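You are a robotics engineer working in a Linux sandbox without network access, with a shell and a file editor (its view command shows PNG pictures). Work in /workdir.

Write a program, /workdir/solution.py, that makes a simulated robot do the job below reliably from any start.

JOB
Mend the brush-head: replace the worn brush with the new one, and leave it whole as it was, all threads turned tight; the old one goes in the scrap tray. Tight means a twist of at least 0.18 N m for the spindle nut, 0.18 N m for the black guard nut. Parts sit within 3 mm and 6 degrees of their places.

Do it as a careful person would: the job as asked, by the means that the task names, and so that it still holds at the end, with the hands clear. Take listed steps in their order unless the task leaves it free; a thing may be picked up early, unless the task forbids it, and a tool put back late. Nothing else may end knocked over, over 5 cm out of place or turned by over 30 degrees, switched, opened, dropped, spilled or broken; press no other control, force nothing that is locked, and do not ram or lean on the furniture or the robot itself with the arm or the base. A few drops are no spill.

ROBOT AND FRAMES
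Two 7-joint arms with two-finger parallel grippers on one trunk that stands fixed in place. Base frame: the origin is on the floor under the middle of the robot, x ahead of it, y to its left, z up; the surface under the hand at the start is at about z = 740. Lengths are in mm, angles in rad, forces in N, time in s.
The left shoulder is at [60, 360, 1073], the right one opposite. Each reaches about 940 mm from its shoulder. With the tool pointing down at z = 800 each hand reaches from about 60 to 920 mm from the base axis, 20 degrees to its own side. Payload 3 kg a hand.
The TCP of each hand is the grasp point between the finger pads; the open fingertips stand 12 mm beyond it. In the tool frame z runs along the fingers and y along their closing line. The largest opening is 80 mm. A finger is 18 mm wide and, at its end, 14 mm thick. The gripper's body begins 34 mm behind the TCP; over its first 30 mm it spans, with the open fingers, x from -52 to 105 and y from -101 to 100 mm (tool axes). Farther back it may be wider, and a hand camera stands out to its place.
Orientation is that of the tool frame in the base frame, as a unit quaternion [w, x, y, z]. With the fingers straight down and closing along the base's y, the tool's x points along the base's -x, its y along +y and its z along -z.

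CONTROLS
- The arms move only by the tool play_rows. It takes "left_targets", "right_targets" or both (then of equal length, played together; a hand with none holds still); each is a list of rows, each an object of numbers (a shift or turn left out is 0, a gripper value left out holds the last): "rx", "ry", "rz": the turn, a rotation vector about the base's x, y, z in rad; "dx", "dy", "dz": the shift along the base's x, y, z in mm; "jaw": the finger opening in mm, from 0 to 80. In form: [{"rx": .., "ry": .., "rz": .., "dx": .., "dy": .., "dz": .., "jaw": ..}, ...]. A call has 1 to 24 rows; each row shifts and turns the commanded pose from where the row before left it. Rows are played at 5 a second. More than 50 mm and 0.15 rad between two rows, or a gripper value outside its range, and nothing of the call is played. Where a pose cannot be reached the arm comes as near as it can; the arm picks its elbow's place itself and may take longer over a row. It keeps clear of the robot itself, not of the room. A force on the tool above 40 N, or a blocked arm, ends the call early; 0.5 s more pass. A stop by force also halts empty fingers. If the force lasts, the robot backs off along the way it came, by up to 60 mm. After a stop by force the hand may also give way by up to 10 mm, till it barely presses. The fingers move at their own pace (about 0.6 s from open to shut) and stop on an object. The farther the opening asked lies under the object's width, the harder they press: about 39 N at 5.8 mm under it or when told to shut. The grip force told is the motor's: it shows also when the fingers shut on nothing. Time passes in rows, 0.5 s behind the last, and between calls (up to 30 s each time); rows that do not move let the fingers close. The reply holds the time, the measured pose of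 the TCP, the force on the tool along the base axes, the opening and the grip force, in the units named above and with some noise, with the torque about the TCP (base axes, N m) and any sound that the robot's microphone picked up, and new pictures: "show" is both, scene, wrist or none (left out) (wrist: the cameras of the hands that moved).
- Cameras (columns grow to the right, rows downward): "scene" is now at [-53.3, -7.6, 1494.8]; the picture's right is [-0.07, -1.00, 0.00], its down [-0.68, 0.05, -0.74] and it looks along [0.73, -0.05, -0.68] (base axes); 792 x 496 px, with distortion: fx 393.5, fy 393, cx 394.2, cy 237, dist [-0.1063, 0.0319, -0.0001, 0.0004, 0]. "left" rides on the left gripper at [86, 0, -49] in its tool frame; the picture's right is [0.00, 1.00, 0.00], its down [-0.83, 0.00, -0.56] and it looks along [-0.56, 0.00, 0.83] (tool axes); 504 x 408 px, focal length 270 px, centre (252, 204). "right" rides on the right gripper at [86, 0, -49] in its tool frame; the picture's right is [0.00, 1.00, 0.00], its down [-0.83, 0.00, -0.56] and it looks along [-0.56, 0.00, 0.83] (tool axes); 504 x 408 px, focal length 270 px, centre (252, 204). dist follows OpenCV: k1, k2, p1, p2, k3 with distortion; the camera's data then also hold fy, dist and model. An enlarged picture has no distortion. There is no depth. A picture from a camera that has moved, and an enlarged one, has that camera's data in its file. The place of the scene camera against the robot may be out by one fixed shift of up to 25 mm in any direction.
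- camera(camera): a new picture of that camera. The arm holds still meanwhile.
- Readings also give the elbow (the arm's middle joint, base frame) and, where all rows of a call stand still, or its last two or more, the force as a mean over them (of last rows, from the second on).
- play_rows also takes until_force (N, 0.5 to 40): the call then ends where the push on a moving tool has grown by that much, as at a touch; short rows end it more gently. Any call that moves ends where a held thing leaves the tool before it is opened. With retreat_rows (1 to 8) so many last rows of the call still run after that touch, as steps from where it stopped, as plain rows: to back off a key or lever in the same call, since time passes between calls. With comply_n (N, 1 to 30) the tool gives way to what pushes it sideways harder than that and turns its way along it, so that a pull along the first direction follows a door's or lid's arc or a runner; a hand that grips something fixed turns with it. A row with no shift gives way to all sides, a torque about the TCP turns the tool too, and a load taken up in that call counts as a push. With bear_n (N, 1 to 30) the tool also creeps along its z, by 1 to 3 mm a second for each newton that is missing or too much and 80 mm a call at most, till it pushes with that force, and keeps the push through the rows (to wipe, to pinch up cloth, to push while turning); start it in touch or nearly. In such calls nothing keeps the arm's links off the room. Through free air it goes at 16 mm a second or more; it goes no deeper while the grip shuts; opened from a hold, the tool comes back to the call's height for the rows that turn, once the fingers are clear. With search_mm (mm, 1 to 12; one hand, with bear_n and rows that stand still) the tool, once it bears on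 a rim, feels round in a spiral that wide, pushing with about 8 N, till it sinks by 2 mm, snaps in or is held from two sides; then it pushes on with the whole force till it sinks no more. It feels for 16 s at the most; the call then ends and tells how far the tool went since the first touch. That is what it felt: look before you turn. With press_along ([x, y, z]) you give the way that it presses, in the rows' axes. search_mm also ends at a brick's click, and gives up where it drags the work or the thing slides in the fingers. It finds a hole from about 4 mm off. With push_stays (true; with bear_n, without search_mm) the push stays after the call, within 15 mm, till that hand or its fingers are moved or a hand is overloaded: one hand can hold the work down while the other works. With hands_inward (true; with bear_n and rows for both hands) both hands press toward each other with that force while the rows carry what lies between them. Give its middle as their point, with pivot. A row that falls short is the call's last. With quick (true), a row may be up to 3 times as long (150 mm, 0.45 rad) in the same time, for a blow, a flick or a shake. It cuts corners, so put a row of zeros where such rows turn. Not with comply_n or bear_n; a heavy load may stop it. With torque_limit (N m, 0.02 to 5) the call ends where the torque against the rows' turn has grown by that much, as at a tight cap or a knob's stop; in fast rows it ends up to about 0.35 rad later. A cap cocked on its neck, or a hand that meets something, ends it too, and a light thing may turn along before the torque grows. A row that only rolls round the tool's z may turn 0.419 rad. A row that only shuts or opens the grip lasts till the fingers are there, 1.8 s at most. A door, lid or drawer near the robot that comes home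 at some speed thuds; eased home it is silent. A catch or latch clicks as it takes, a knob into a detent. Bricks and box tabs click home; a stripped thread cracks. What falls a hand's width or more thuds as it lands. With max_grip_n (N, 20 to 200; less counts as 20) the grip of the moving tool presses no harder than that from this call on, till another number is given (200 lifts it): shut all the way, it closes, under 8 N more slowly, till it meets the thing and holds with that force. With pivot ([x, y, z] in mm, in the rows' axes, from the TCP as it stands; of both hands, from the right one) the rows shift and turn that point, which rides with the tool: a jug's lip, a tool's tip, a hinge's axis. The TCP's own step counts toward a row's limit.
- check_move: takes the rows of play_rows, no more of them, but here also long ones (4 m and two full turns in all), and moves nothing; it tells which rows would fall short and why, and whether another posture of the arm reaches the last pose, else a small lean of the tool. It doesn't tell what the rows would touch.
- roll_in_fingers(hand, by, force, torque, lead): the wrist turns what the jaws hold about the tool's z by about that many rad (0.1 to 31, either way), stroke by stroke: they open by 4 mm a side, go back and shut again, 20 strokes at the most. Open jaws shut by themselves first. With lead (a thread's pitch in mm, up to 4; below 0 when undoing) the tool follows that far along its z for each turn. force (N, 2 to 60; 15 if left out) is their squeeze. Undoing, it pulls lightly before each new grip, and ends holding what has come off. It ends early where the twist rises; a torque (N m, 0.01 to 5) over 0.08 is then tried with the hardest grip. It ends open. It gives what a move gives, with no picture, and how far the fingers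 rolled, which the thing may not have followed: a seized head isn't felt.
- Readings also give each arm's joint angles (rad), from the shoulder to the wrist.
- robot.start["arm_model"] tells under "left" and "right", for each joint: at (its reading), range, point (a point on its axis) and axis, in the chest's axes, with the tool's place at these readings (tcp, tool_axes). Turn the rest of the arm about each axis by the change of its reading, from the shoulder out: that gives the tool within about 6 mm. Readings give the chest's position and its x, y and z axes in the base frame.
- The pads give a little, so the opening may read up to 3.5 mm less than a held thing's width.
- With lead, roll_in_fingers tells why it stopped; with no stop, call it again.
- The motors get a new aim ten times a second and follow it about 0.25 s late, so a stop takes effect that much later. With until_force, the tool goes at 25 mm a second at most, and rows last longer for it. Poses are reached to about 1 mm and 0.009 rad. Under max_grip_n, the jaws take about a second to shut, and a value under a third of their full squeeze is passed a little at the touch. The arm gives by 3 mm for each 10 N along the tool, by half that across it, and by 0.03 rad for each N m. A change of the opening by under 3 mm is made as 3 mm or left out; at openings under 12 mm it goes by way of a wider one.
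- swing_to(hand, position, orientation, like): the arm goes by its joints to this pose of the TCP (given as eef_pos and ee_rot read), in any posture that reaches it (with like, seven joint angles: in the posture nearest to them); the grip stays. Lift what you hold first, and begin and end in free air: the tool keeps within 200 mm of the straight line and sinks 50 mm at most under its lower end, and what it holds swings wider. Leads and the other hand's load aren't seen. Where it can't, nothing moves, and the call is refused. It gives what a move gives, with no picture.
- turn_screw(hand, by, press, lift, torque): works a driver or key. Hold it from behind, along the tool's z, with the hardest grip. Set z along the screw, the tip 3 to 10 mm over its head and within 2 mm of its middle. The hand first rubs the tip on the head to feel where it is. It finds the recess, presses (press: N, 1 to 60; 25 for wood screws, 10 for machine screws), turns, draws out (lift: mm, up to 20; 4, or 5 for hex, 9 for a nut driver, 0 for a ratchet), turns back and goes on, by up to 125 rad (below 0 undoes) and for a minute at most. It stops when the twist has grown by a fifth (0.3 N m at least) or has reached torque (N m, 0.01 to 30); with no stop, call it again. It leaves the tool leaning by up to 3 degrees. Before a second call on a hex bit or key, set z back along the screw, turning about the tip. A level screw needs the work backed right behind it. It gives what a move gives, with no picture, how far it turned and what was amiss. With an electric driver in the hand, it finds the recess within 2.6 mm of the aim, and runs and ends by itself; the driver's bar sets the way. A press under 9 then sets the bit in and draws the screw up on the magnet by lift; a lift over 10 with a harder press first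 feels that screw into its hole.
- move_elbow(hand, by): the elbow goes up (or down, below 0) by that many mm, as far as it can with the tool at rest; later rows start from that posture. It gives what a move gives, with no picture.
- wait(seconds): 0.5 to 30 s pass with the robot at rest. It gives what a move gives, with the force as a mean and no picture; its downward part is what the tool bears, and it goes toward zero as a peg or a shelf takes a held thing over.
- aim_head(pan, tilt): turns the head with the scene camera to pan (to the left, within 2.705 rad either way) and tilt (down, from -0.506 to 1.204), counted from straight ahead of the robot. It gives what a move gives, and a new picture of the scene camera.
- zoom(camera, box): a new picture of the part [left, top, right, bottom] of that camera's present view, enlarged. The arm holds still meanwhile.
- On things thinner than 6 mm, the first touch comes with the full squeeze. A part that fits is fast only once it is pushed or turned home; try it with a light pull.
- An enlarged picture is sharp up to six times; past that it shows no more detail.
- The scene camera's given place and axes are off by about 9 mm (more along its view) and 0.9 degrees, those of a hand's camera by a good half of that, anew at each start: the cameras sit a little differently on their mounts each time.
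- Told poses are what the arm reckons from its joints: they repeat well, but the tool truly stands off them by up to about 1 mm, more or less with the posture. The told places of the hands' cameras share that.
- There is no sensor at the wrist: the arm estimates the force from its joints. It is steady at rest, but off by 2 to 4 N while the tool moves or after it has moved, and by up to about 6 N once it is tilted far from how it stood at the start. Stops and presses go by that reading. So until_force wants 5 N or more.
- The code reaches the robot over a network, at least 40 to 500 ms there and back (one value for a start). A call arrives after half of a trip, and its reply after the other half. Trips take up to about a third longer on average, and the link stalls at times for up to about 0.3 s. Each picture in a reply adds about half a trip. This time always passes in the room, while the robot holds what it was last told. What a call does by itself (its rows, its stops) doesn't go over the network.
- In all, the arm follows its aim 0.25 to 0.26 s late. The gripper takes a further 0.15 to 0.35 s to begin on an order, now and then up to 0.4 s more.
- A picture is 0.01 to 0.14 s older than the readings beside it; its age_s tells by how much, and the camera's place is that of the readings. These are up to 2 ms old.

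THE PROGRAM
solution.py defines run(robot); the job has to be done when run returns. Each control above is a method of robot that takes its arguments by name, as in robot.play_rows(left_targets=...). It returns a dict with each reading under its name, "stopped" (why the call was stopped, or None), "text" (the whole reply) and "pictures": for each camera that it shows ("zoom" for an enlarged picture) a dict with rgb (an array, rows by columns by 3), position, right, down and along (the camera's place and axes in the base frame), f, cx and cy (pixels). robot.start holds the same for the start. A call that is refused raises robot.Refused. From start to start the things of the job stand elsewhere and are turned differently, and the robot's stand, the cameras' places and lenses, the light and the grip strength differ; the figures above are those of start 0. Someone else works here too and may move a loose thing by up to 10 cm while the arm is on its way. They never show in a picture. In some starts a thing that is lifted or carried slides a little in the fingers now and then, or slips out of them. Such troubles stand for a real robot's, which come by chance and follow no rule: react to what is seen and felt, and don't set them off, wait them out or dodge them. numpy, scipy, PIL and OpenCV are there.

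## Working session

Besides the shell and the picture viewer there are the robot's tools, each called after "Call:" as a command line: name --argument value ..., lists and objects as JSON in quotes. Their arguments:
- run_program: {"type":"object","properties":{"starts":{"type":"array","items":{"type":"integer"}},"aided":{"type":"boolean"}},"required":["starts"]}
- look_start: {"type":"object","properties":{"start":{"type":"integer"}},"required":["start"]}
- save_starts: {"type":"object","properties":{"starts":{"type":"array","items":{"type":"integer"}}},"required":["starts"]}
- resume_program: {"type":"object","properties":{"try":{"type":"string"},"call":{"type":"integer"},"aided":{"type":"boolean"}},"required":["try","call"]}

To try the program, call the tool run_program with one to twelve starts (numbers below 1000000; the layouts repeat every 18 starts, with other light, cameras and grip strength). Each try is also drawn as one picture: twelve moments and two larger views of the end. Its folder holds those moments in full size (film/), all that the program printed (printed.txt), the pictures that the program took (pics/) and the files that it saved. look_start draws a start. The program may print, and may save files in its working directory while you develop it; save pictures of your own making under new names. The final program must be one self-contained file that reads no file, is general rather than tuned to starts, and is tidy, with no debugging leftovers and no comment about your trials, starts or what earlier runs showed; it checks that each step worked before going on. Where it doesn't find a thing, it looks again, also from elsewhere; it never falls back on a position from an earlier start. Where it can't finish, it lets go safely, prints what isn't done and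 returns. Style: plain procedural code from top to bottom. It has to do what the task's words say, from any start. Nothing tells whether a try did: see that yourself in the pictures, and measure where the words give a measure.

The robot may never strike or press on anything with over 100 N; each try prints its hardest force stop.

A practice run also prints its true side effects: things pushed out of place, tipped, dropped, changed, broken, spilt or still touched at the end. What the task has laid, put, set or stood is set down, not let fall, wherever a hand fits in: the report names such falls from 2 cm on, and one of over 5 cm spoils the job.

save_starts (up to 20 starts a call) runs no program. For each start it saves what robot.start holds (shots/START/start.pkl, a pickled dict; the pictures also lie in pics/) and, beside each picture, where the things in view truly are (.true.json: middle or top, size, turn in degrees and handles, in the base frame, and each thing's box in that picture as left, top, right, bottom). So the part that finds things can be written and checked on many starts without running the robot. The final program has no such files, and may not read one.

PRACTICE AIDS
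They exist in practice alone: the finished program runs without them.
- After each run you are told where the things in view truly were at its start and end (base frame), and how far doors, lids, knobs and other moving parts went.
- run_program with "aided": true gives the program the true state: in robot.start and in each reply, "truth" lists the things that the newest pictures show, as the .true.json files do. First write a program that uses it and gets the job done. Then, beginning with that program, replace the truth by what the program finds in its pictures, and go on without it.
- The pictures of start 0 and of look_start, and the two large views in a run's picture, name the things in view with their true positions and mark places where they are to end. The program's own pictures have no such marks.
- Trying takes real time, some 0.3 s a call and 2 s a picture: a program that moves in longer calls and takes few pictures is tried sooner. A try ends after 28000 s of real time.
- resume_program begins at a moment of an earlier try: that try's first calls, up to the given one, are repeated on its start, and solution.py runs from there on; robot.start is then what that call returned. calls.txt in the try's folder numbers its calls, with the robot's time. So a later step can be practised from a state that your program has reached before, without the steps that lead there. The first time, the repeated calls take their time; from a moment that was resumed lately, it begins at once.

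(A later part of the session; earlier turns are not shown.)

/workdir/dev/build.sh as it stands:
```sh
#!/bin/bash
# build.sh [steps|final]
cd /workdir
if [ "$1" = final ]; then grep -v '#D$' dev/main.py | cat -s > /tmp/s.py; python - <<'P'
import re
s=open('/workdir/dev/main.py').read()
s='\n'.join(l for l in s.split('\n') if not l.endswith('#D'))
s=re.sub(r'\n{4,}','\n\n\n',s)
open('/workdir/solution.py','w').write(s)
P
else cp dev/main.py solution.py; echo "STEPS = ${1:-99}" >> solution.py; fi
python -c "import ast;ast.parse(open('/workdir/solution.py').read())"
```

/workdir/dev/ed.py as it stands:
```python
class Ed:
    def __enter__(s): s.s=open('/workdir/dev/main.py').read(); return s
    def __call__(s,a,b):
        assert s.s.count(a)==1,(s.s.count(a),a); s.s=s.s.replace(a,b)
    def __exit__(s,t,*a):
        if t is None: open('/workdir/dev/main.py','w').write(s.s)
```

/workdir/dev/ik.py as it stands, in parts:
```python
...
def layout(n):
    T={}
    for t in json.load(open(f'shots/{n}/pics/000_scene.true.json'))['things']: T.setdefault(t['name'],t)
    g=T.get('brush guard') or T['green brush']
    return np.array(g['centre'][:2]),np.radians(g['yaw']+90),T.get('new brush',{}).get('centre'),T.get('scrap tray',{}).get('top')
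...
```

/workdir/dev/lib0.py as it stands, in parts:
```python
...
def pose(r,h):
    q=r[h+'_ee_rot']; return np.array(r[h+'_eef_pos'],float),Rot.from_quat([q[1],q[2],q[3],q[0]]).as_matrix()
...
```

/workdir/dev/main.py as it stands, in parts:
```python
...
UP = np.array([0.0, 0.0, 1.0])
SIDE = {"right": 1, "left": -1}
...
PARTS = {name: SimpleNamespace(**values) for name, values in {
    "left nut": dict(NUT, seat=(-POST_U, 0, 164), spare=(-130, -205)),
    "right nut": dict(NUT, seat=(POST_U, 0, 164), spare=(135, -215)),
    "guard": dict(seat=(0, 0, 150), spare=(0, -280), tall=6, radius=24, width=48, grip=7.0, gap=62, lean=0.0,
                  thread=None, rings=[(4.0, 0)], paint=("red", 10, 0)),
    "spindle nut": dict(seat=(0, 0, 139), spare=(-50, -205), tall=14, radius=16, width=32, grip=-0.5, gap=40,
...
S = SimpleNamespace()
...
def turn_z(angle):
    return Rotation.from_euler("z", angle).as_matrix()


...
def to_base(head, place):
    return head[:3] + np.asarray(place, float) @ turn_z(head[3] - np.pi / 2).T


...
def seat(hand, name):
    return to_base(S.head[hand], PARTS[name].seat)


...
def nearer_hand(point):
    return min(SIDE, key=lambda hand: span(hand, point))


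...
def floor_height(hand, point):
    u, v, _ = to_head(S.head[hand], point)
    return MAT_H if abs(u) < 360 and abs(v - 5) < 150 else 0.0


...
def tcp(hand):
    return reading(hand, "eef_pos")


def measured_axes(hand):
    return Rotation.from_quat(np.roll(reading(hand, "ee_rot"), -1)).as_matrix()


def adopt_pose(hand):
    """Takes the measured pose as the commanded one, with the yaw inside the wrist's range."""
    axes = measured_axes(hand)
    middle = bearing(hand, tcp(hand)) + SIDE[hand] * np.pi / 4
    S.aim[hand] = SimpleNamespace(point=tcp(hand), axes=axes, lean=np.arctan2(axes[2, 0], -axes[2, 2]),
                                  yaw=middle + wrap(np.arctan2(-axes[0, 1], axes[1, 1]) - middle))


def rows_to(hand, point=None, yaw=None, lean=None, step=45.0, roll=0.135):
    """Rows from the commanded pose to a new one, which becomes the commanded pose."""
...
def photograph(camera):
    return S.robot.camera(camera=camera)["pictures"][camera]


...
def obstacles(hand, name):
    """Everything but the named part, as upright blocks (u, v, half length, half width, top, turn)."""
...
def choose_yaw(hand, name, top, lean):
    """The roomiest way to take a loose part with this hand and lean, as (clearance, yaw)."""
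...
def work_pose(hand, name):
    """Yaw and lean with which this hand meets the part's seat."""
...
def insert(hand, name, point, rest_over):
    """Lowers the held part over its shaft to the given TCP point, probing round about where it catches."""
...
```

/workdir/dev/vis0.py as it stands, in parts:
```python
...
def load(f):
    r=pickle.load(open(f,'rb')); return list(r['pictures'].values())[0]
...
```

```bash
cd /workdir; sed -n '/put_on new/,$p' runs/015_start17/log.txt | cut -c1-420; cat runs/015_start17/printed.txt | tail -20
```

```text
# [505|237] ===== put_on new brush
# [505|237] fetch left new brush 3.4 -157.0
[511.4|238] r n=22  at [ 430.57 -146.22  360.19] e=[ 0.3 -0.2  0.4] yaw=0 lean=0 eR=[ 6. -2. -6.] F=[ 0.2 -0.3 -0.3] Tz=0.05 w=48.1 g=0.1 q=[-0.79 -0.52  0.46  2.45  0.25  1.17 -0.48]  
[517.1|239] l n=21  at [-180.43   56.99  210.34] e=[ 0.27 -0.66  0.34] yaw=-157 lean=45 eR=[ 3.  1. -2.] F=[0.5 1.9 0.1] Tz=-0.21 w=68.3 g=0.1 q=[ 0.4   0.5   0.01  1.82 -1.23  0.57 -1.35]  
[518.9|240] l n=4  at [-181.71   57.53  103.34] e=[0.97 0.54 8.84] yaw=-157 lean=45 eR=[-2.  3. -4.] F=[-0.4  2.3  0.5] Tz=-0.22 w=68.3 g=0.0 q=[ 0.44  0.7  -0.05  1.75 -1.4   0.5  -1.12] stopped in row 4 (left hand): the force on the tool passed its limit at 65 N (the readings are from after the  
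# [519|240] SETBACK the left hand was held up: stopped in row 4 (left hand): the force on the tool passed its limit at 65 N (the readings are from after the stop); the commanded pose is now the measured one
[520.5|241] l n=4  at [-181.67   57.23  209.84] e=[-0.3   0.   -0.16] yaw=-158 lean=45 eR=[ 3. -0.  2.] F=[-0.1  0.4 -0.5] Tz=-0.17 w=68.3 g=0.0 q=[ 0.4   0.5   0.01  1.82 -1.22  0.57 -1.35]  
# [520|241] fetch left new brush 3.4 -157.0
[521.7|242] l n=1  at [-180.86   56.43  211.54] e=[-0.23 -0.16  1.54] yaw=-157 lean=45 eR=[1. 0. 6.] F=[ 0.2  0.4 -2.1] Tz=-0.17 w=68.3 g=0.1 q=[ 0.4   0.5   0.01  1.82 -1.22  0.58 -1.35]  
[523.3|243] l n=4  at [-181.01   58.33   98.84] e=[ 1.67 -0.26  4.34] yaw=-157 lean=45 eR=[-27.  14.   9.] F=[ 1.5  2.4 10.7] Tz=0.02 w=68.3 g=0.1 q=[ 0.43  0.72 -0.05  1.74 -1.38  0.49 -1.12]  
[523.3|244] picture 26 {'camera': 'left'}
# [523|244] pick new brush 0.51 [ 0.1  -0.72  0.  ] [-180.35   56.82   40.  ] 0.0 T[732. 111. 766.]y128t0 [731.22 110.04 780.66]
[525.7|245] l n=2  at [-182.69   60.43   83.64] e=[3.88 1.86 9.14] yaw=-157 lean=45 eR=[-96.  40.  14.] F=[ 7.3  8.7 25.6] Tz=-0.09 w=48.3 g=0.1 q=[ 0.39  0.75 -0.03  1.72 -1.36  0.42 -1.11]  
# [526|245] SETBACK the left hand was held up: out of reach
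[527.6|246] l n=5  at [-180.39   55.89  195.44] e=[ -4.8   -1.7  -14.56] yaw=-156 lean=41 eR=[100. -39. -13.] F=[ 0.1  1.5 -0.9] Tz=0.06 w=48.3 g=0.1 q=[ 0.42  0.53  0.01  1.79 -1.21  0.64 -1.39]  
# [528|246] SETBACK the left hand was held up: out of reach
[528.8|247] l n=2  at [-180.36   55.69  210.04] e=[-0.2   0.    0.04] yaw=-157 lean=45 eR=[-4.  4. -0.] F=[-1.3  1.2 -1.5] Tz=-0.36 w=48.3 g=0.1 q=[ 0.4   0.5   0.01  1.82 -1.22  0.58 -1.35]  
[534.2|248] l n=22  at [-501.08 -269.16  358.84] e=[-1.1 -0.2 -0.5] yaw=0 lean=0 eR=[ 6. -2. -2.] F=[ 0.9  1.4 -0.8] Tz=0.01 w=48.3 g=0.2 q=[-0.18 -0.46 -0.08  2.47 -0.04  1.14 -0.24]  
# [534|248] END
Setback: the left hand was held up: stopped in row 4 (left hand): the force on the tool passed its limit at 65 N (the readings are from after the stop); the commanded pose is now the measured one.
Setback: the left hand was held up: out of reach.
Setback: the left hand was held up: out of reach.
Gave up because the left hand was held up: out of reach. Not done: fit the new brush; fit the spacer; fit the green brush; fit the flange; fit the spindle nut; fit the guard; fit the right nut; fit the left nut.
```

View /workdir/runs/015_start17/film.png

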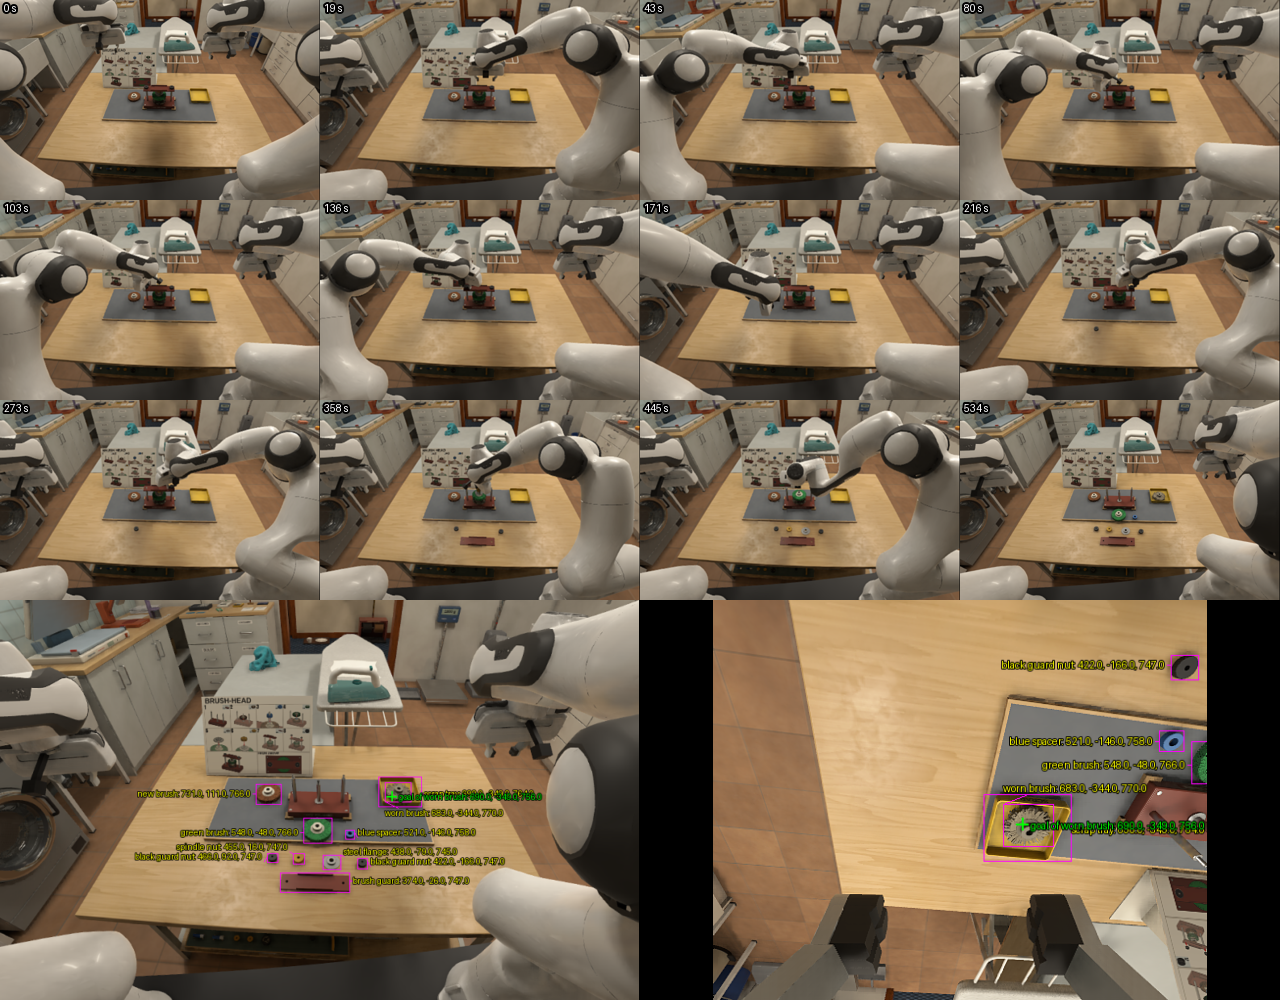

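```bash
cd /workdir; grep -n 'passed its limit' runs/015_start*/log.txt | cut -c1-330; echo; sed -n '/take_off green/,/put_on green/p' runs/015_start7/log.txt | grep -v picture | sed 's/eR=.*Tz/Tz/; s/e=\[[^]]*\]//' | cut -c1-210 | head -70
```

```text
runs/015_start11/log.txt:740:[1221.2|598] l n=6 {'until_force': 6} at [-129.81 -205.2    13.97] e=[-0.16 -0.23  7.97] yaw=-78 lean=0 eR=[-4.  1. 16.] F=[-1.1 -0.7  0.8] Tz=0.05 w=25.3 g=33.6 q=[ 0.57  0.59 -0.11  2.19  0.19  0.37 -1.04] stopped in row 6 (left hand): the force on the tool passed its limit at 40 N (the readings ar
runs/015_start11/log.txt:764:[1247.1|615] l n=6 {'until_force': 6} at [-128.99 -205.01   14.27] e=[ 0.2  -0.99  8.27] yaw=-78 lean=0 eR=[0. 0. 4.] F=[-0.6 -0.3 -0.1] Tz=0.07 w=25.3 g=33.4 q=[ 0.75  0.62 -0.27  2.17  0.41  0.4  -1.2 ] stopped in row 6 (left hand): the force on the tool passed its limit at 40 N (the readings are f
runs/015_start17/log.txt:294:[518.9|240] l n=4  at [-181.71   57.53  103.34] e=[0.97 0.54 8.84] yaw=-157 lean=45 eR=[-2.  3. -4.] F=[-0.4  2.3  0.5] Tz=-0.22 w=68.3 g=0.0 q=[ 0.44  0.7  -0.05  1.75 -1.4   0.5  -1.12] stopped in row 4 (left hand): the force on the tool passed its limit at 65 N (the readings are from after the  
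runs/015_start17/log.txt:295:# [519|240] SETBACK the left hand was held up: stopped in row 4 (left hand): the force on the tool passed its limit at 65 N (the readings are from after the stop); the commanded pose is now the measured one
runs/015_start7/log.txt:97:[150.0|83] l n=6 {'until_force': 6} at [-130.16 -205.3    13.85] e=[-0.3   0.16  7.85] yaw=-90 lean=0 eR=[ 0.  3. -2.] F=[ 0.  -2.1  1.4] Tz=0.0 w=25.3 g=34.6 q=[ 0.61  0.38 -0.11  2.67  0.41  0.1  -1.48] stopped in row 6 (left hand): the force on the tool passed its limit at 40 N (the readings are fro
runs/015_start7/log.txt:164:[269.0|139] l n=6 {'until_force': 6} at [  -0.7  -279.83   11.85] e=[0.18 0.7  6.85] yaw=-90 lean=0 eR=[0. 6. 3.] F=[ 0.7 -1.4 -0.9] Tz=0.01 w=47.9 g=33.7 q=[ 0.59  0.4   0.12  2.64 -0.36  0.12 -0.52] stopped in row 6 (left hand): the force on the tool passed its limit at 58 N (the readings are from a
runs/015_start7/log.txt:465:[660.1|359] l n=6 {'until_force': 6} at [ -49.55 -205.88   13.65] e=[-0.88 -0.45  8.15] yaw=-90 lean=0 eR=[0. 3. 1.] F=[-0.1 -0.9 -0.7] Tz=0.03 w=29.1 g=34.5 q=[ 2.21 -1.43 -1.89  2.44 -1.72  1.25 -0.07] stopped in row 6 (left hand): the force on the tool passed its limit at 40 N (the readings are fro

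# [405|206] ===== take_off green brush
[410.3|207] l n=21  at [  0.8   -0.01 210.15]  yaw=-180 lean=45 Tz=-0.09 w=80.0 g=0.1 q=[ 1.45  0.56 -1.09  2.24 -0.79 -0.11 -1.72]  
# [410|208] refresh left [0.07 0.24 0.   0.01] [0.1 0.2 0.1 0.1]
[411.8|209] l n=1  at [  0.74   0.02 210.15]  yaw=-180 lean=45 Tz=-0.07 w=44.0 g=0.2 q=[ 1.45  0.56 -1.09  2.24 -0.79 -0.11 -1.72]  
[413.0|210] l n=3  at [ -0.95  -0.79 143.05]  yaw=-180 lean=45 Tz=0.03 w=44.0 g=0.0 q=[ 1.42  0.8  -1.07  2.21 -0.72 -0.28 -1.63]  
[414.6|211] l n=5 {'until_force': 6} at [  0.54   0.62 118.55]  yaw=-180 lean=45 Tz=-0.02 w=44.0 g=0.1 q=[ 1.41  0.89 -1.05  2.19 -0.68 -0.32 -1.6 ]  
[416.3|212] l n=1 {'max_grip_n': 40} at [  0.54   0.62 118.65]  yaw=-180 lean=45 Tz=-0.03 w=29.1 g=34.2 q=[ 1.41  0.89 -1.05  2.19 -0.68 -0.32 -1.6 ]  
# [416|212] gripped green brush 29.1 [ 0.61 -0.54  0.15] T[627.  73. 840.]y-90t0
[418.5|213] l n=8  at [  0.23   1.02 209.75]  yaw=-180 lean=45 Tz=-0.05 w=29.1 g=34.6 q=[ 1.44  0.56 -1.08  2.23 -0.82 -0.11 -1.7 ]  
[419.9|214] l n=3  at [   0.53 -103.78  210.85]  yaw=-180 lean=45 Tz=-0.03 w=29.1 g=33.4 q=[ 1.98  0.6  -1.49  2.52 -0.83 -0.16 -1.56]  
[421.7|215] l n=5  at [  -0.27 -104.39   63.65]  yaw=-180 lean=45 Tz=-0.12 w=29.1 g=34.1 q=[ 1.75  1.13 -1.15  2.44 -0.56 -0.5  -1.4 ]  
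[423.6|216] l n=6 {'until_force': 6} at [   0.33 -103.79   44.55]  yaw=-180 lean=45 Tz=0.01 w=29.1 g=33.6 q=[ 1.73  1.18 -1.12  2.42 -0.53 -0.52 -1.38] stopped in row 6 (left hand): the force on the tool change
# [424|216] set down green brush [ 0.21 -0.33  0.05]
[424.8|217] l n=1  at [   0.33 -103.79   44.45]  yaw=-180 lean=45 Tz=0.0 w=48.1 g=0.0 q=[ 1.73  1.18 -1.12  2.42 -0.53 -0.52 -1.38]  
# [425|217] ===== take_off spacer
[427.9|218] l n=9  at [ -0.76  -0.09 210.15]  yaw=-180 lean=45 Tz=0.09 w=80.0 g=0.0 q=[ 1.44  0.56 -1.09  2.23 -0.87 -0.1  -1.65]  
# [428|219] refresh left [-0.06 -0.11  0.    0.  ] [0.1 0.2 0.1 0.1]
[429.3|220] l n=1  at [  0.03   0.37 210.15]  yaw=-180 lean=45 Tz=0.19 w=44.0 g=0.1 q=[ 1.44  0.56 -1.09  2.22 -0.87 -0.1  -1.65]  
[430.8|221] l n=4  at [  0.23  -0.32 114.95]  yaw=-180 lean=45 Tz=0.17 w=44.0 g=0.0 q=[ 1.42  0.92 -1.07  2.18 -0.74 -0.33 -1.52]  
[432.4|222] l n=5 {'until_force': 6} at [ 0.03  0.37 90.25]  yaw=-180 lean=45 Tz=-0.02 w=44.0 g=0.1 q=[ 1.41  1.   -1.06  2.16 -0.69 -0.37 -1.5 ]  
[434.1|223] l n=1 {'max_grip_n': 40} at [-0.07  0.37 90.35]  yaw=-180 lean=45 Tz=-0.02 w=26.9 g=34.1 q=[ 1.41  1.   -1.06  2.16 -0.69 -0.37 -1.5 ]  
# [434|223] gripped spacer 26.9 [ 0.37  0.07 -0.15] T[627.  74. 820.]y-90t0
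[436.7|224] l n=10  at [ -0.37   0.27 209.75]  yaw=-180 lean=45 Tz=-0.16 w=26.9 g=33.8 q=[ 1.43  0.55 -1.09  2.22 -0.9  -0.1  -1.63]  
[438.2|225] l n=4  at [ 100.12 -117.56  209.85]  yaw=-180 lean=45 Tz=0.12 w=26.9 g=34.2 q=[ 1.95  0.53 -1.26  2.34 -0.8   0.1  -1.49]  
[439.9|226] l n=5  at [ 100.22 -118.76   47.95]  yaw=-180 lean=45 Tz=-0.08 w=26.9 g=33.8 q=[ 1.78  1.06 -1.06  2.24 -0.68 -0.22 -1.23]  
[441.8|227] l n=6 {'until_force': 6} at [ 100.82 -118.06   28.05]  yaw=-180 lean=45 Tz=0.18 w=26.9 g=34.4 q=[ 1.77  1.12 -1.04  2.21 -0.65 -0.24 -1.21] stopped in row 6 (left hand): the force on the tool change
# [442|227] set down spacer [-0.06 -0.82 -0.45]
[443.0|228] l n=1  at [ 100.82 -118.06   28.05]  yaw=-180 lean=45 Tz=0.17 w=48.0 g=0.0 q=[ 1.77  1.12 -1.04  2.21 -0.65 -0.24 -1.21]  
# [443|228] ===== scrap worn brush
[450.1|230] l n=29  at [-396.58 -180.07  359.75]  yaw=0 lean=0 Tz=0.03 w=48.0 g=0.1 q=[ 0.72 -0.72 -0.85  2.42 -0.54  1.29  0.18]  
[456.3|231] r n=24  at [ -0.43   0.51 210.56]  yaw=180 lean=45 Tz=0.12 w=79.8 g=0.0 q=[-0.1   0.72  0.96  1.84 -1.71  0.89 -1.34]  
# [456|232] refresh right [1.86 1.56 0.   0.17] [0.2 0.2 0.2 0.1]
[457.7|233] r n=1  at [  2.15  -2.15 209.56]  yaw=180 lean=45 Tz=-0.02 w=43.8 g=0.1 q=[-0.11  0.72  0.96  1.85 -1.71  0.88 -1.33]  
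[459.3|234] r n=5  at [ -0.06  -0.36 103.86]  yaw=180 lean=45 Tz=0.18 w=43.8 g=0.1 q=[-0.01  0.92  0.84  1.78 -1.92  0.89 -1.19]  
[461.1|235] r n=6 {'until_force': 6} at [ 0.24  0.85 78.56]  yaw=180 lean=45 Tz=0.22 w=43.8 g=0.0 q=[ 0.02  0.96  0.81  1.76 -1.96  0.89 -1.16]  
[462.9|236] r n=1 {'max_grip_n': 40} at [ 0.24  0.75 78.46]  yaw=180 lean=45 Tz=0.17 w=29.1 g=34.4 q=[ 0.02  0.96  0.81  1.76 -1.96  0.89 -1.16]  
# [463|236] gripped worn brush 29.1 [ 0.74 -0.24 -0.04] T[627.  73. 800.]y-90t0
[465.7|237] r n=11  at [  0.74   0.65 210.16]  yaw=180 lean=45 Tz=0.21 w=29.1 g=33.7 q=[-0.11  0.73  0.96  1.84 -1.71  0.89 -1.34]  
[467.5|238] r n=6  at [ 235.7  -104.43  209.66]  yaw=166 lean=45 Tz=0.02 w=29.1 g=33.7 q=[-0.65 -0.05  1.07  2.53 -1.61  0.41 -0.98]  
# [468|239] tray [277.35  73.15  37.  ] (64.0, 66.0)
[469.1|240] r n=4  at [275.64  68.35 210.06]  yaw=166 lean=45 Tz=0.32 w=29.1 g=33.7 q=[-0.6   0.51  0.91  2.07 -1.75  0.62 -1.3 ]  
[470.7|241] r n=5  at [276.54  68.35  68.86]  yaw=166 lean=45 Tz=0.2 w=29.1 g=34.2 q=[-0.47  0.83  0.77  1.98 -2.13  0.74 -1.05]  
[472.8|242] r n=6 {'until_force': 6} at [275.64  68.45  48.36]  yaw=166 lean=45 Tz=0.07 w=29.1 g=34.2 q=[-0.44  0.87  0.74  1.96 -2.17  0.74 -1.02] stopped in row 6 (right hand): the force on the tool changed b
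# [473|242] set down worn brush [ 0.15  0.49 -0.14]
[473.9|243] r n=1  at [275.64  68.45  48.36]  yaw=166 lean=45 Tz=0.06 w=48.1 g=0.2 q=[-0.44  0.87  0.74  1.96 -2.17  0.74 -1.02]  
[475.3|244] r n=3  at [276.15  67.85 117.96]  yaw=166 lean=45 Tz=0.19 w=48.1 g=0.0 q=[-0.5   0.71  0.81  2.02 -2.    0.7  -1.13]  
# [475|245] in tray 0.54 [-6.19  1.85  7.  ] T[ 694. -202.  770.]y-105t0
# [475|245] ===== put_on new brush
# [475|245] fetch left new brush 75.1 -150.0
[481.2|246] r n=24  at [ 543.41 -175.79  359.96]  yaw=0 lean=0 Tz=0.12 w=48.1 g=0.1 q=[-1.11 -0.63  0.72  2.44  0.43  1.23 -0.64]  
[485.9|247] l n=18  at [-294.82   21.62  209.55]  yaw=-150 lean=45 Tz=0.15 w=68.0 g=0.0 q=[ 1.93 -0.53 -1.87  2.29 -1.86  0.76 -1.22]  
[487.3|248] l n=4  at [-295.52   21.51   94.55]  yaw=-150 lean=45 Tz=-0.03 w=68.0 g=0.1 q=[ 2.15 -0.79 -2.12  2.24 -2.18  0.88 -1.03]  
# [487|249] pick new brush 0.52 [0.41 2.05 0.  ] [-297.56   22.17   40.  ] 0.0 T[652. 371. 766.]y-140t0 [652.07 371.23 780.55]
[489.5|250] l n=2  at [-297.42   22.4    73.75]  yaw=-150 lean=45 Tz=-0.1 w=48.0 g=0.1 q=[ 2.17 -0.83 -2.16  2.22 -2.22  0.9  -1.02]  
[491.3|251] l n=6 {'until_force': 6} at [-297.22   22.3    44.85]  yaw=-150 lean=45 Tz=-0.09 w=48.0 g=0.0 q=[ 2.21 -0.9  -2.2   2.19 -2.29  0.92 -0.99]  
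[493.0|252] l n=1 {'max_grip_n': 40} at [-297.32   22.3    44.85]  yaw=-150 lean=45 Tz=-0.08 w=28.9 g=34.1 q=[ 2.21 -0.9  -2.2   2.19 -2.29  0.92 -0.99]  
# [493|253] in hand new brush 0.71 [0.13 0.32 0.  ] 28.9 T[652. 371. 766.]y-140t0 [652.2 371.  785.4]
[497.0|254] l n=15  at [  0.63   0.08 210.35]  yaw=-180 lean=45 Tz=0.11 w=28.9 g=33.7 q=[ 2.48 -0.72 -1.89  2.15 -1.91  0.83 -1.35]  
# [497|255] refresh left [ 0.31 -0.07  0.    0.03] [0. 0.]
# [497|255] in hand new brush 0.67 [-0.73  0.27  0.  ] 28.9 T[628.  73. 931.]y-170t0 [628.   73.2 950.9]
[498.1|256] l n=1  at [ -0.64  -0.04 209.85]  yaw=-180 lean=45 Tz=-0.01 w=28.9 g=33.4 q=[ 2.48 -0.72 -1.89  2.15 -1.91  0.83 -1.35]  
[499.1|257] l n=2  at [ -0.03  -1.14 178.55]  yaw=-180 lean=45 Tz=0.01 w=28.9 g=33.7 q=[ 2.53 -0.77 -1.96  2.15 -1.99  0.85 -1.3 ]  
[504.1|258] l n=21 {'until_force': 6} at [-0.63 -1.14 79.05]  yaw=-180 lean=45 Tz=0.01 w=28.9 g=33.8 q=[ 2.65 -0.96 -2.12  2.09 -2.23  0.9  -1.17] stopped in row 21 (left hand): the force on the tool changed by
# [504|258] insert new brush 0 6 [-0.4   0.36  0.55] [ 0.2 -0.8  0.8]
[505.3|259] l n=1  at [-0.63 -1.14 79.05]  yaw=-180 lean=45 Tz=-0.03 w=43.9 g=0.3 q=[ 2.65 -0.96 -2.12  2.09 -2.23  0.9  -1.17]  
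[506.5|260] l n=3  at [ -0.53  -1.04 124.05]  yaw=-180 lean=45 Tz=-0.08 w=43.9 g=0.1 q=[ 2.59 -0.88 -2.04  2.13 -2.13  0.88 -1.22]  
# [506|261] seated new brush 0.23 [-0.86  0.37  0.  ] T[627.  74. 800.]y-170t0
# [506|261] ===== put_on spacer
# [506|261] fetch left spacer 15.5 -180.0
[509.6|262] l n=8  at [  99.5  -118.32  209.65]  yaw=-180 lean=45 Tz=-0.13 w=67.9 g=0.0 q=[ 2.66 -0.67 -1.78  2.27 -1.81  1.05 -1.16]  
```

```bash
cd /workdir; grep -E '^\[[0-9.]+\|(49[0-9]|50[0-5])\]' runs/015_start4/log.txt | cut -c1-330; cat dev/ik.py
```

```text
[925.4|490] r n=1  at [-78.78  -0.42 164.45] e=[-0.1   0.5   0.37] yaw=-63 lean=-0 eR=[-1. -2.  3.] F=[0.7 0.4 0.5] Tz=-0.07 w=34.0 g=0.1 q=[-1.9  -1.19  1.9   1.38  1.12  1.33  1.08]  
[928.8|491] r n=14  at [-77.44   0.62 164.45] e=[ 0.7  -1.    0.37] yaw=207 lean=-0 eR=[-4. -3.  3.] F=[0.6 0.8 0.9] Tz=0.06 w=34.0 g=0.0 q=[-2.17 -0.85  2.46  1.42  0.56  1.07 -3.43]  
[930.0|492] r n=1 {'max_grip_n': 40} at [-78.79   0.19 164.55] e=[0.5  0.4  0.47] yaw=207 lean=-0 eR=[-2. -3.  3.] F=[-1.5  2.1 -0.1] Tz=0.02 w=27.1 g=35.5 q=[-2.17 -0.85  2.46  1.42  0.56  1.08 -3.43]  
[931.8|493] r n=24 {'torque_limit': 0.35} at [-77.98   0.83 164.75] e=[ 1.   -0.5   0.75] yaw=-63 lean=-0 eR=[    0.    -5. -2473.] F=[ 3.2  0.7 -0.3] Tz=-0.2 w=27.1 g=34.8 q=[-2.1  -0.91  2.33  1.41  0.69  1.12 -2.58] stopped in row 6 (right hand): the torque grew by the amount asked; the commanded pose is now the measured one 
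[932.6|494] r n=1  at [-78.13   0.51 164.75] e=[-0.3  0.2  0. ] yaw=153 lean=-0 eR=[-2.  1. 18.] F=[ 3.5  1.  -0.9] Tz=0.13 w=27.1 g=35.1 q=[-2.09 -0.91  2.33  1.41  0.69  1.12 -2.56]  
[933.4|495] r n=1  at [-78.1    0.31 164.75] e=[-0.5  0.2  0. ] yaw=150 lean=-0 eR=[-0.  1. 20.] F=[ 0.  -0.2  1. ] Tz=0.24 w=27.1 g=34.8 q=[-2.09 -0.92  2.32  1.41  0.7   1.12 -2.53]  
[934.2|496] r n=1  at [-78.11   0.41 164.75] e=[-0.4  0.2  0. ] yaw=148 lean=-0 eR=[-0.  1. 19.] F=[-0.8 -0.1  1. ] Tz=0.25 w=27.1 g=35.1 q=[-2.09 -0.92  2.31  1.41  0.71  1.13 -2.49]  
[935.0|497] r n=1  at [-78.01   0.42 164.75] e=[-0.4  0.1  0. ] yaw=146 lean=-0 eR=[-0.  1. 18.] F=[-2.2 -0.8  1.9] Tz=0.16 w=27.1 g=35.0 q=[-2.08 -0.92  2.31  1.41  0.71  1.13 -2.45]  
[935.8|498] r n=1  at [-78.01   0.42 164.75] e=[-0.4  0.1  0. ] yaw=144 lean=-0 eR=[-0.  1. 14.] F=[0.2 0.9 0.9] Tz=0.19 w=27.1 g=35.7 q=[-2.08 -0.93  2.3   1.41  0.72  1.13 -2.41]  
[936.6|499] r n=1  at [-78.     0.32 164.75] e=[-0.5  0.1  0. ] yaw=141 lean=-0 eR=[-0.  1. 20.] F=[0.  1.2 1.1] Tz=0.18 w=27.1 g=34.7 q=[-2.08 -0.93  2.29  1.41  0.73  1.13 -2.38]  
[937.4|500] r n=1  at [-78.06   0.11 164.75] e=[-0.7  0.2  0. ] yaw=139 lean=-0 eR=[-0.  1. 11.] F=[ 0.4  0.5 -0.3] Tz=0.06 w=26.7 g=35.5 q=[-2.07 -0.93  2.29  1.41  0.73  1.14 -2.33]  
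[938.2|501] r n=1  at [-78.06   0.11 164.75] e=[-0.7  0.2  0. ] yaw=137 lean=-0 eR=[-0.  1. 17.] F=[-0.1  0.1  0. ] Tz=0.04 w=26.7 g=35.0 q=[-2.07 -0.93  2.28  1.41  0.74  1.14 -2.3 ]  
[939.4|502] r n=18 {'torque_limit': 0.35} at [-77.87   0.14 164.85] e=[ 0.3  -0.5   0.85] yaw=-63 lean=-0 eR=[    0.     2. -3073.] F=[ 1.1 -0.2 -0.3] Tz=-0.23 w=25.4 g=34.5 q=[-2.04 -0.96  2.23  1.41  0.79  1.16 -2.02] stopped in row 3 (right hand): the torque grew by the amount asked; the commanded pose is now the measured one
[940.2|503] r n=1  at [-77.87   0.14 164.85] e=[0. 0. 0.] yaw=118 lean=-0 eR=[-1.  0. 27.] F=[ 1.  -1.7  0.6] Tz=0.61 w=25.4 g=35.3 q=[-2.04 -0.96  2.23  1.4   0.79  1.16 -2.01]  
[941.0|504] r n=1  at [-77.85   0.05 164.85] e=[-0.1  0.   0. ] yaw=116 lean=-0 eR=[ 0. -1. 26.] F=[ 0.8 -2.3 -0.7] Tz=0.53 w=25.4 g=34.9 q=[-2.04 -0.97  2.22  1.4   0.79  1.16 -1.97]  
[941.8|505] r n=1  at [-77.85   0.05 164.85] e=[-0.1  0.   0. ] yaw=114 lean=-0 eR=[ 0. -1. 24.] F=[ 2.8 -1.7  0.7] Tz=0.48 w=25.4 g=34.7 q=[-2.03 -0.97  2.22  1.4   0.8   1.17 -1.93]  
import pickle,json,glob,numpy as np
from scipy.spatial.transform import Rotation as Rot
from scipy.optimize import least_squares
np.set_printoptions(suppress=True,precision=2,linewidth=200)
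st=pickle.load(open('shots/0/start.pkl','rb')); M=st['arm_model']
R0=np.diag([-1.,1,-1])
def RR(yaw,lean): return Rot.from_euler('ZY',[yaw,lean]).as_matrix()@R0
def layout(n):
    T={}
    for t in json.load(open(f'shots/{n}/pics/000_scene.true.json'))['things']: T.setdefault(t['name'],t)
    g=T.get('brush guard') or T['green brush']
    return np.array(g['centre'][:2]),np.radians(g['yaw']+90),T.get('new brush',{}).get('centre'),T.get('scrap tray',{}).get('top')
if __name__=='__main__':
    print(M['right'])
    for n in range(18):
        c,psi,nb,tr=layout(n); U=np.array([np.sin(psi),-np.cos(psi)]); V=np.array([np.cos(psi),np.sin(psi)])
        d=lambda p,s: round(float(np.hypot(p[0]-60,p[1]-360*s)))
        print(n,c,round(np.degrees(psi)),'spindle L/R',d(c,1),d(c,-1),'postL',d(c-78*U,1),d(c-78*U,-1),'postR',d(c+78*U,1),d(c+78*U,-1),'new',nb and (nb[:2],np.round([(nb[:2]-c)@U,(nb[:2]-c)@V]),d(nb,1)),'tray',tr and (tr[:2],d(tr,-1)))
def fk(h,q):
    m=M[h]; p=np.array(m['tcp'],float); R=np.array(m['tool_axes']).T; el=np.array(m['point'][3],float)
    for i in range(6,-1,-1):
        Q=Rot.from_rotvec(np.array(m['axis'][i])*(q[i]-m['at'][i])).as_matrix(); o=np.array(m['point'][i])
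        p=o+Q@(p-o); R=Q@R
        if i<3: el=o+Q@(el-o)
    return p+[0,0,1073],R,el+[0,0,1073]
def ik(h,p,yaw,lean,j3=0):
    R=RR(yaw,lean); s=1 if h=='left' else -1; m=M[h]
    q=np.array(m['at']); q[0]=np.arctan2(p[1]-360*s,p[0]-60); q[6]=q[0]+s*yaw; q[1]=.4;q[3]=1.4
    def f(q):
        P,Q,_=fk(h,q); return np.r_[(P-p)/300,Rot.from_matrix(Q@R.T).as_rotvec(),q[2]-j3]
    r=least_squares(f,q); return r.x,np.linalg.norm(r.fun[:3])*300
```

```bash
cd /workdir
python - <<'E'
import pickle,numpy as np,sys
from scipy.spatial.transform import Rotation as R
np.set_printoptions(suppress=True,precision=4)
for n in (0,1,2,3,5):
    st=pickle.load(open(f'shots/{n}/start.pkl','rb'))
    for h in ('left','right'):
        p=st['pictures'][h]; A=R.from_quat(np.roll(st[h+'_ee_rot'],-1)).as_matrix()
        print(n,h,(p['position']-np.array(st[h+'_eef_pos']))@A,p['right']@A,p['along']@A,p['f'],p['cx'],st[h+'_ee_rot'],p['along'])
print(st.keys()); print(st['arm_model']['right']['range'])
E
```

```text
0 left [ 86.0006   0.228  -48.3   ] [0.0007 1.     0.0003] [-0.5644  0.0002  0.8255] 270.5 252.0 [0.0, 0.001, 1.0, 0.0] [ 0.5644 -0.0009 -0.8255]
0 right [ 86.1   0.5 -49.3] [-0.0007  1.      0.0008] [-0.5646 -0.001   0.8254] 270.5 252.0 [0.0, 0.0, 1.0, 0.0] [ 0.5646 -0.001  -0.8254]
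1 left [ 86.    0.4 -48.4] [0.0006 1.     0.0013] [-0.5614 -0.0006  0.8275] 270.5 252.0 [0.0, 0.0, 1.0, 0.0] [ 0.5614 -0.0006 -0.8275]
1 right [ 85.9   0.5 -49.2] [0.0005 1.     0.0007] [-0.5618 -0.0003  0.8273] 270.5 252.0 [0.0, 0.0, 1.0, 0.0] [ 0.5618 -0.0003 -0.8273]
2 left [ 85.9   0.3 -48.6] [-0.0003  1.     -0.0012] [-0.5615  0.0008  0.8275] 270.5 252.0 [0.0, 0.0, 1.0, 0.0] [ 0.5615  0.0008 -0.8275]
2 right [ 85.9     -0.0718 -49.1   ] [ 0.0005  1.     -0.0008] [-0.5631  0.001   0.8263] 270.5 252.0 [0.0, 0.001, 1.0, 0.0] [ 0.5631 -0.0001 -0.8263]
3 left [ 85.8   0.3 -48.5] [ 0.0002  1.     -0.0007] [-0.5632  0.0007  0.8263] 270.5 252.0 [0.0, 0.0, 1.0, 0.0] [ 0.5632  0.0007 -0.8263]
3 right [ 85.9   0.3 -49.2] [ 0.      1.     -0.0004] [-0.563   0.0004  0.8265] 270.5 252.0 [0.0, 0.0, 1.0, 0.0] [ 0.563   0.0004 -0.8265]
5 left [ 85.7   0.2 -48.5] [-0.0006  1.     -0.0001] [-0.5616 -0.0003  0.8274] 270.5 252.0 [0.0, 0.0, 1.0, 0.0] [ 0.5616 -0.0003 -0.8274]
5 right [ 85.9   0.4 -49.4] [-0.0002  1.     -0.001 ] [-0.5621  0.0007  0.8271] 270.5 252.0 [0.0, 0.0, 1.0, 0.0] [ 0.5621  0.0007 -0.8271]
dict_keys(['stopped', 'text', 'time_s', 'left_eef_pos', 'left_ee_rot', 'left_ft_force', 'left_wrist_torque', 'left_width', 'left_finger_force', 'left_joint angles', 'left_elbow', 'right_eef_pos', 'right_ee_rot', 'right_ft_force', 'right_wrist_torque', 'right_width', 'right_finger_force', 'right_joint angles', 'right_elbow', 'chest position', 'chest axes', 'head pan, tilt', 'pictures', 'arm_model'])
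[[-2.86234, 2.86234], [-1.72788, 1.72788], [-2.86234, 2.86234], [0.10472, 3.03687], [-2.86234, 2.86234], [-0.57596, 3.12414], [-3.64774, 2.07694]]
```

```bash
cd /workdir; cat > /tmp/e1.py <<'E'
import sys; sys.path.insert(0,'/workdir/dev')
from ed import Ed
with Ed() as rep:
    rep('''    boxes = [(-24, 24, -101, 101, -100, -34), (-52, -24, -18, 18, -100, -40), (24, 105, -18, 18, -80, -36),
             (-50, 50, -50, 50, -200, -100), (-9, 9, half, half + 15, -34, 12), (-9, 9, -half - 15, -half, -34, 12)]''',
'''    boxes = [(-24, 24, -102, 102, -50, -34), (-32, 32, -104, 104, -130, -50), (-52, -24, -18, 18, -100, -40),
             (24, 105, -18, 18, -100, -36), (-55, 55, -90, 90, -260, -110),
             (-9, 9, half, half + 15, -34, 12), (-9, 9, -half - 15, -half, -34, 12)]''')
    rep('''def photograph(camera):
    return S.robot.camera(camera=camera)["pictures"][camera]
''','''def photograph(camera):
    """A new picture; a hand's camera is placed by that hand's pose."""
    picture = S.robot.camera(camera=camera)["pictures"][camera]
    if camera in SIDE:
        picture["position"] = tcp(camera) + measured_axes(camera) @ S.rig[camera]
    return picture
''')
    rep('''    for hand in SIDE:
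        adopt_pose(hand)
    covers''','''    S.rig = {hand: (robot.start["pictures"][hand]["position"] - tcp(hand)) @ measured_axes(hand) for hand in SIDE}
    for hand in SIDE:
        adopt_pose(hand)
    covers''')
    rep('rows_to(hand, point, step=5), until_force','rows_to(hand, point, step=2.5), until_force')
E
python /tmp/e1.py
cat > dev/plan.py <<'E'
import sys; sys.path.insert(0,'/workdir/dev')
import numpy as np, main as m, ik
from main import S,PARTS,to_base,UP
m.dbg=lambda *a:None
covers = ["left nut", "right nut", "guard", "spindle nut", "flange", "green brush", "spacer"]
for n in range(18):
    c,psi,nb,tr=ik.layout(n)
    head=np.r_[c,740,psi]; S.head={'left':head,'right':head}
    S.tray=to_base(head,(279,72,37)); S.seated=set(PARTS)-{'new brush'}; S.loose={'new brush':np.r_[nb[:2],780] if nb else to_base(head,(-250,40,40))}; S.direction={}
    out=[]
    for name in covers:
        hand=m.nearer_hand(m.seat('right',name)); lean=m.work_pose(hand,name)[1]; part=PARTS[name]
        S.seated.remove(name)
        place=to_base(head,(*part.spare,part.tall)); place+=UP*m.floor_height(hand,place); S.direction[name]=psi+np.pi/2
        r,y=m.choose_yaw(hand,name,place,lean); S.loose[name]=place; out.append(f"{hand[0]}{r:3.0f}")
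    S.seated.remove('worn brush'); out.append('|')
    for name in ['new brush']+covers[::-1]:
        hand=m.nearer_hand(S.loose[name] if name=='new brush' else m.seat('right',name)); lean=m.work_pose(hand,name)[1]
        r,y=m.choose_yaw(hand,name,S.loose[name],lean); out.append(f"{name[:3]} {hand[0]}{r:3.0f}/{np.degrees(y-psi):4.0f}")
        del S.loose[name]; S.seated.add(name)
    print(n,' '.join(out))
E
time python dev/plan.py
```

```text
0 l 26 r 36 r 48 r 14 r  9 r 31 r  8 | new l 17/-170 spa r  8/ 170 gre r 31/ 180 fla r  9/  90 spi r 14/  90 gua r 48/  90 rig r 36/  90 lef l 26/ -90
1 l 26 r 36 l 48 l 14 l  9 l 31 l 15 | new l 25/-180 spa l 15/-180 gre l 31/-180 fla l  9/ -90 spi l 14/ -90 gua l 48/ -90 rig r 36/  90 lef l 26/ -90
2 l 26 r 36 l 48 l 14 l  9 l 31 l 15 | new l 50/-160 spa l 15/-180 gre l 31/-180 fla l  9/ -90 spi l 14/ -90 gua l 48/ -90 rig r 36/  90 lef l 26/ -90
3 l 26 r 36 l 48 l 14 l  9 l 31 l 15 | new l 16/-170 spa l 15/-180 gre l 31/-180 fla l  9/ -90 spi l 14/ -90 gua l 48/ -90 rig r 36/  90 lef l 26/ -90
4 r 26 r 36 r 48 r 14 r  9 r 31 r  8 | new l 20/-170 spa r  8/ 170 gre r 31/ 180 fla r  9/  90 spi r 14/  90 gua r 48/  90 rig r 36/  90 lef r 26/  90
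5 l 26 r 36 r 48 r 14 r  9 r 31 r 15 | new l 58/-160 spa r 15/ 180 gre r 31/ 180 fla r  9/  90 spi r 14/  90 gua r 48/  90 rig r 36/  90 lef l 26/ -90
6 l 26 r 36 r 48 r 14 r  9 r 31 r 15 | new l 86/-160 spa r 15/ 180 gre r 31/ 180 fla r  9/  90 spi r 14/  90 gua r 48/  90 rig r 36/  90 lef l 26/ -90
7 l 26 r 36 l 48 l 14 l  9 l 31 l 15 | new l 67/-150 spa l 15/-180 gre l 31/-180 fla l  9/ -90 spi l 14/ -90 gua l 48/ -90 rig r 36/  90 lef l 26/ -90
8 l 26 r 36 r 48 r 14 r  9 r 31 r  8 | new l  9/-170 spa r  8/ 170 gre r 31/ 180 fla r  9/  90 spi r 14/  90 gua r 48/  90 rig r 36/  90 lef l 26/ -90
9 l 26 r 36 r 48 r 14 r  9 r 31 r 15 | new l 43/-160 spa r 15/ 180 gre r 31/ 180 fla r  9/  90 spi r 14/  90 gua r 48/  90 rig r 36/  90 lef l 26/ -90
10 l 26 r 36 l 48 l 14 l  9 l 31 l 15 | new l -2/-140 spa l 15/-180 gre l 31/-180 fla l  9/ -90 spi l 14/ -90 gua l 48/ -90 rig r 36/  90 lef l 26/ -90
11 l 26 r 32 l 48 l 14 l  9 l 31 l 15 | new l  9/-180 spa l 15/-180 gre l 31/-180 fla l  9/ -90 spi l 14/ -90 gua l 48/ -90 rig r 32/  90 lef l 26/ -90
12 l 26 l 36 l 48 l 14 l  9 l 31 l 15 | new l 73/-160 spa l 15/-180 gre l 31/-180 fla l  9/ -90 spi l 14/ -90 gua l 48/ -90 rig l 36/ -90 lef l 26/ -90
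13 l 26 r 36 l 48 l 14 l  9 l 31 l 15 | new l -3/-150 spa l 15/-180 gre l 31/-180 fla l  9/ -90 spi l 14/ -90 gua l 48/ -90 rig r 36/  90 lef l 26/ -90
14 l 26 r 36 r 48 r 14 r  9 r 31 r  8 | new l -5/-170 spa r  8/ 170 gre r 31/ 180 fla r  9/  90 spi r 14/  90 gua r 48/  90 rig r 36/  90 lef l 26/ -90
15 l 26 r 36 l 48 l 14 l  9 l 31 l 15 | new l 13/-160 spa l 15/-180 gre l 31/-180 fla l  9/ -90 spi l 14/ -90 gua l 48/ -90 rig r 36/  90 lef l 26/ -90
16 l 26 r 36 r 48 r 14 r  9 r 31 r 15 | new l 84/-160 spa r 15/ 180 gre r 31/ 180 fla r  9/  90 spi r 14/  90 gua r 48/  90 rig r 36/  90 lef l 26/ -90
17 l 26 r 36 r 48 r 14 r  9 r 31 r  8 | new l -4/-170 spa r  8/ 170 gre r 31/ 180 fla r  9/  90 spi r 14/  90 gua r 48/  90 rig r 36/  90 lef l 26/ -90
real	2m24.479s
user	2m18.277s
sys	0m3.073s
```

```bash
cd /workdir; cat > /tmp/e1.py <<'E'
import sys; sys.path.insert(0,'/workdir/dev')
from ed import Ed
with Ed() as rep:
    rep('''    """How far the open gripper stays from everything else when it takes the part at this place."""''',
        '''    """How far, up to 20 mm, the open gripper stays from everything else when it takes the part at this place."""''')
    rep('''    least = np.inf
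    for u, v, length, width, height, turn in obstacles(hand, name):
        if height > top[2] - S.head[hand][2] - part.tall + 3:
            local = (points - [u, v, 0]) @ turn_z(turn)''','''    least = 20.0
    for u, v, length, width, height, turn in obstacles(hand, name):
        low = points[points[:, 2] < height + least]
        if len(low) and height > top[2] - S.head[hand][2] - part.tall + 3:
            local = (low - [u, v, 0]) @ turn_z(turn)''')
    rep('ATTEMPTS = 3  #D','ATTEMPTS = 4  #D')
    rep('np.linalg.norm(offset - S.grasp) > 0.9','np.linalg.norm(offset - S.grasp) > 1.2')
    rep('roll=0.41 if left > 1.2 else 0.2','roll=0.41 if left > 0.5 else 0.15')
E
python /tmp/e1.py; dev/build.sh
```

```text
(no output)
```

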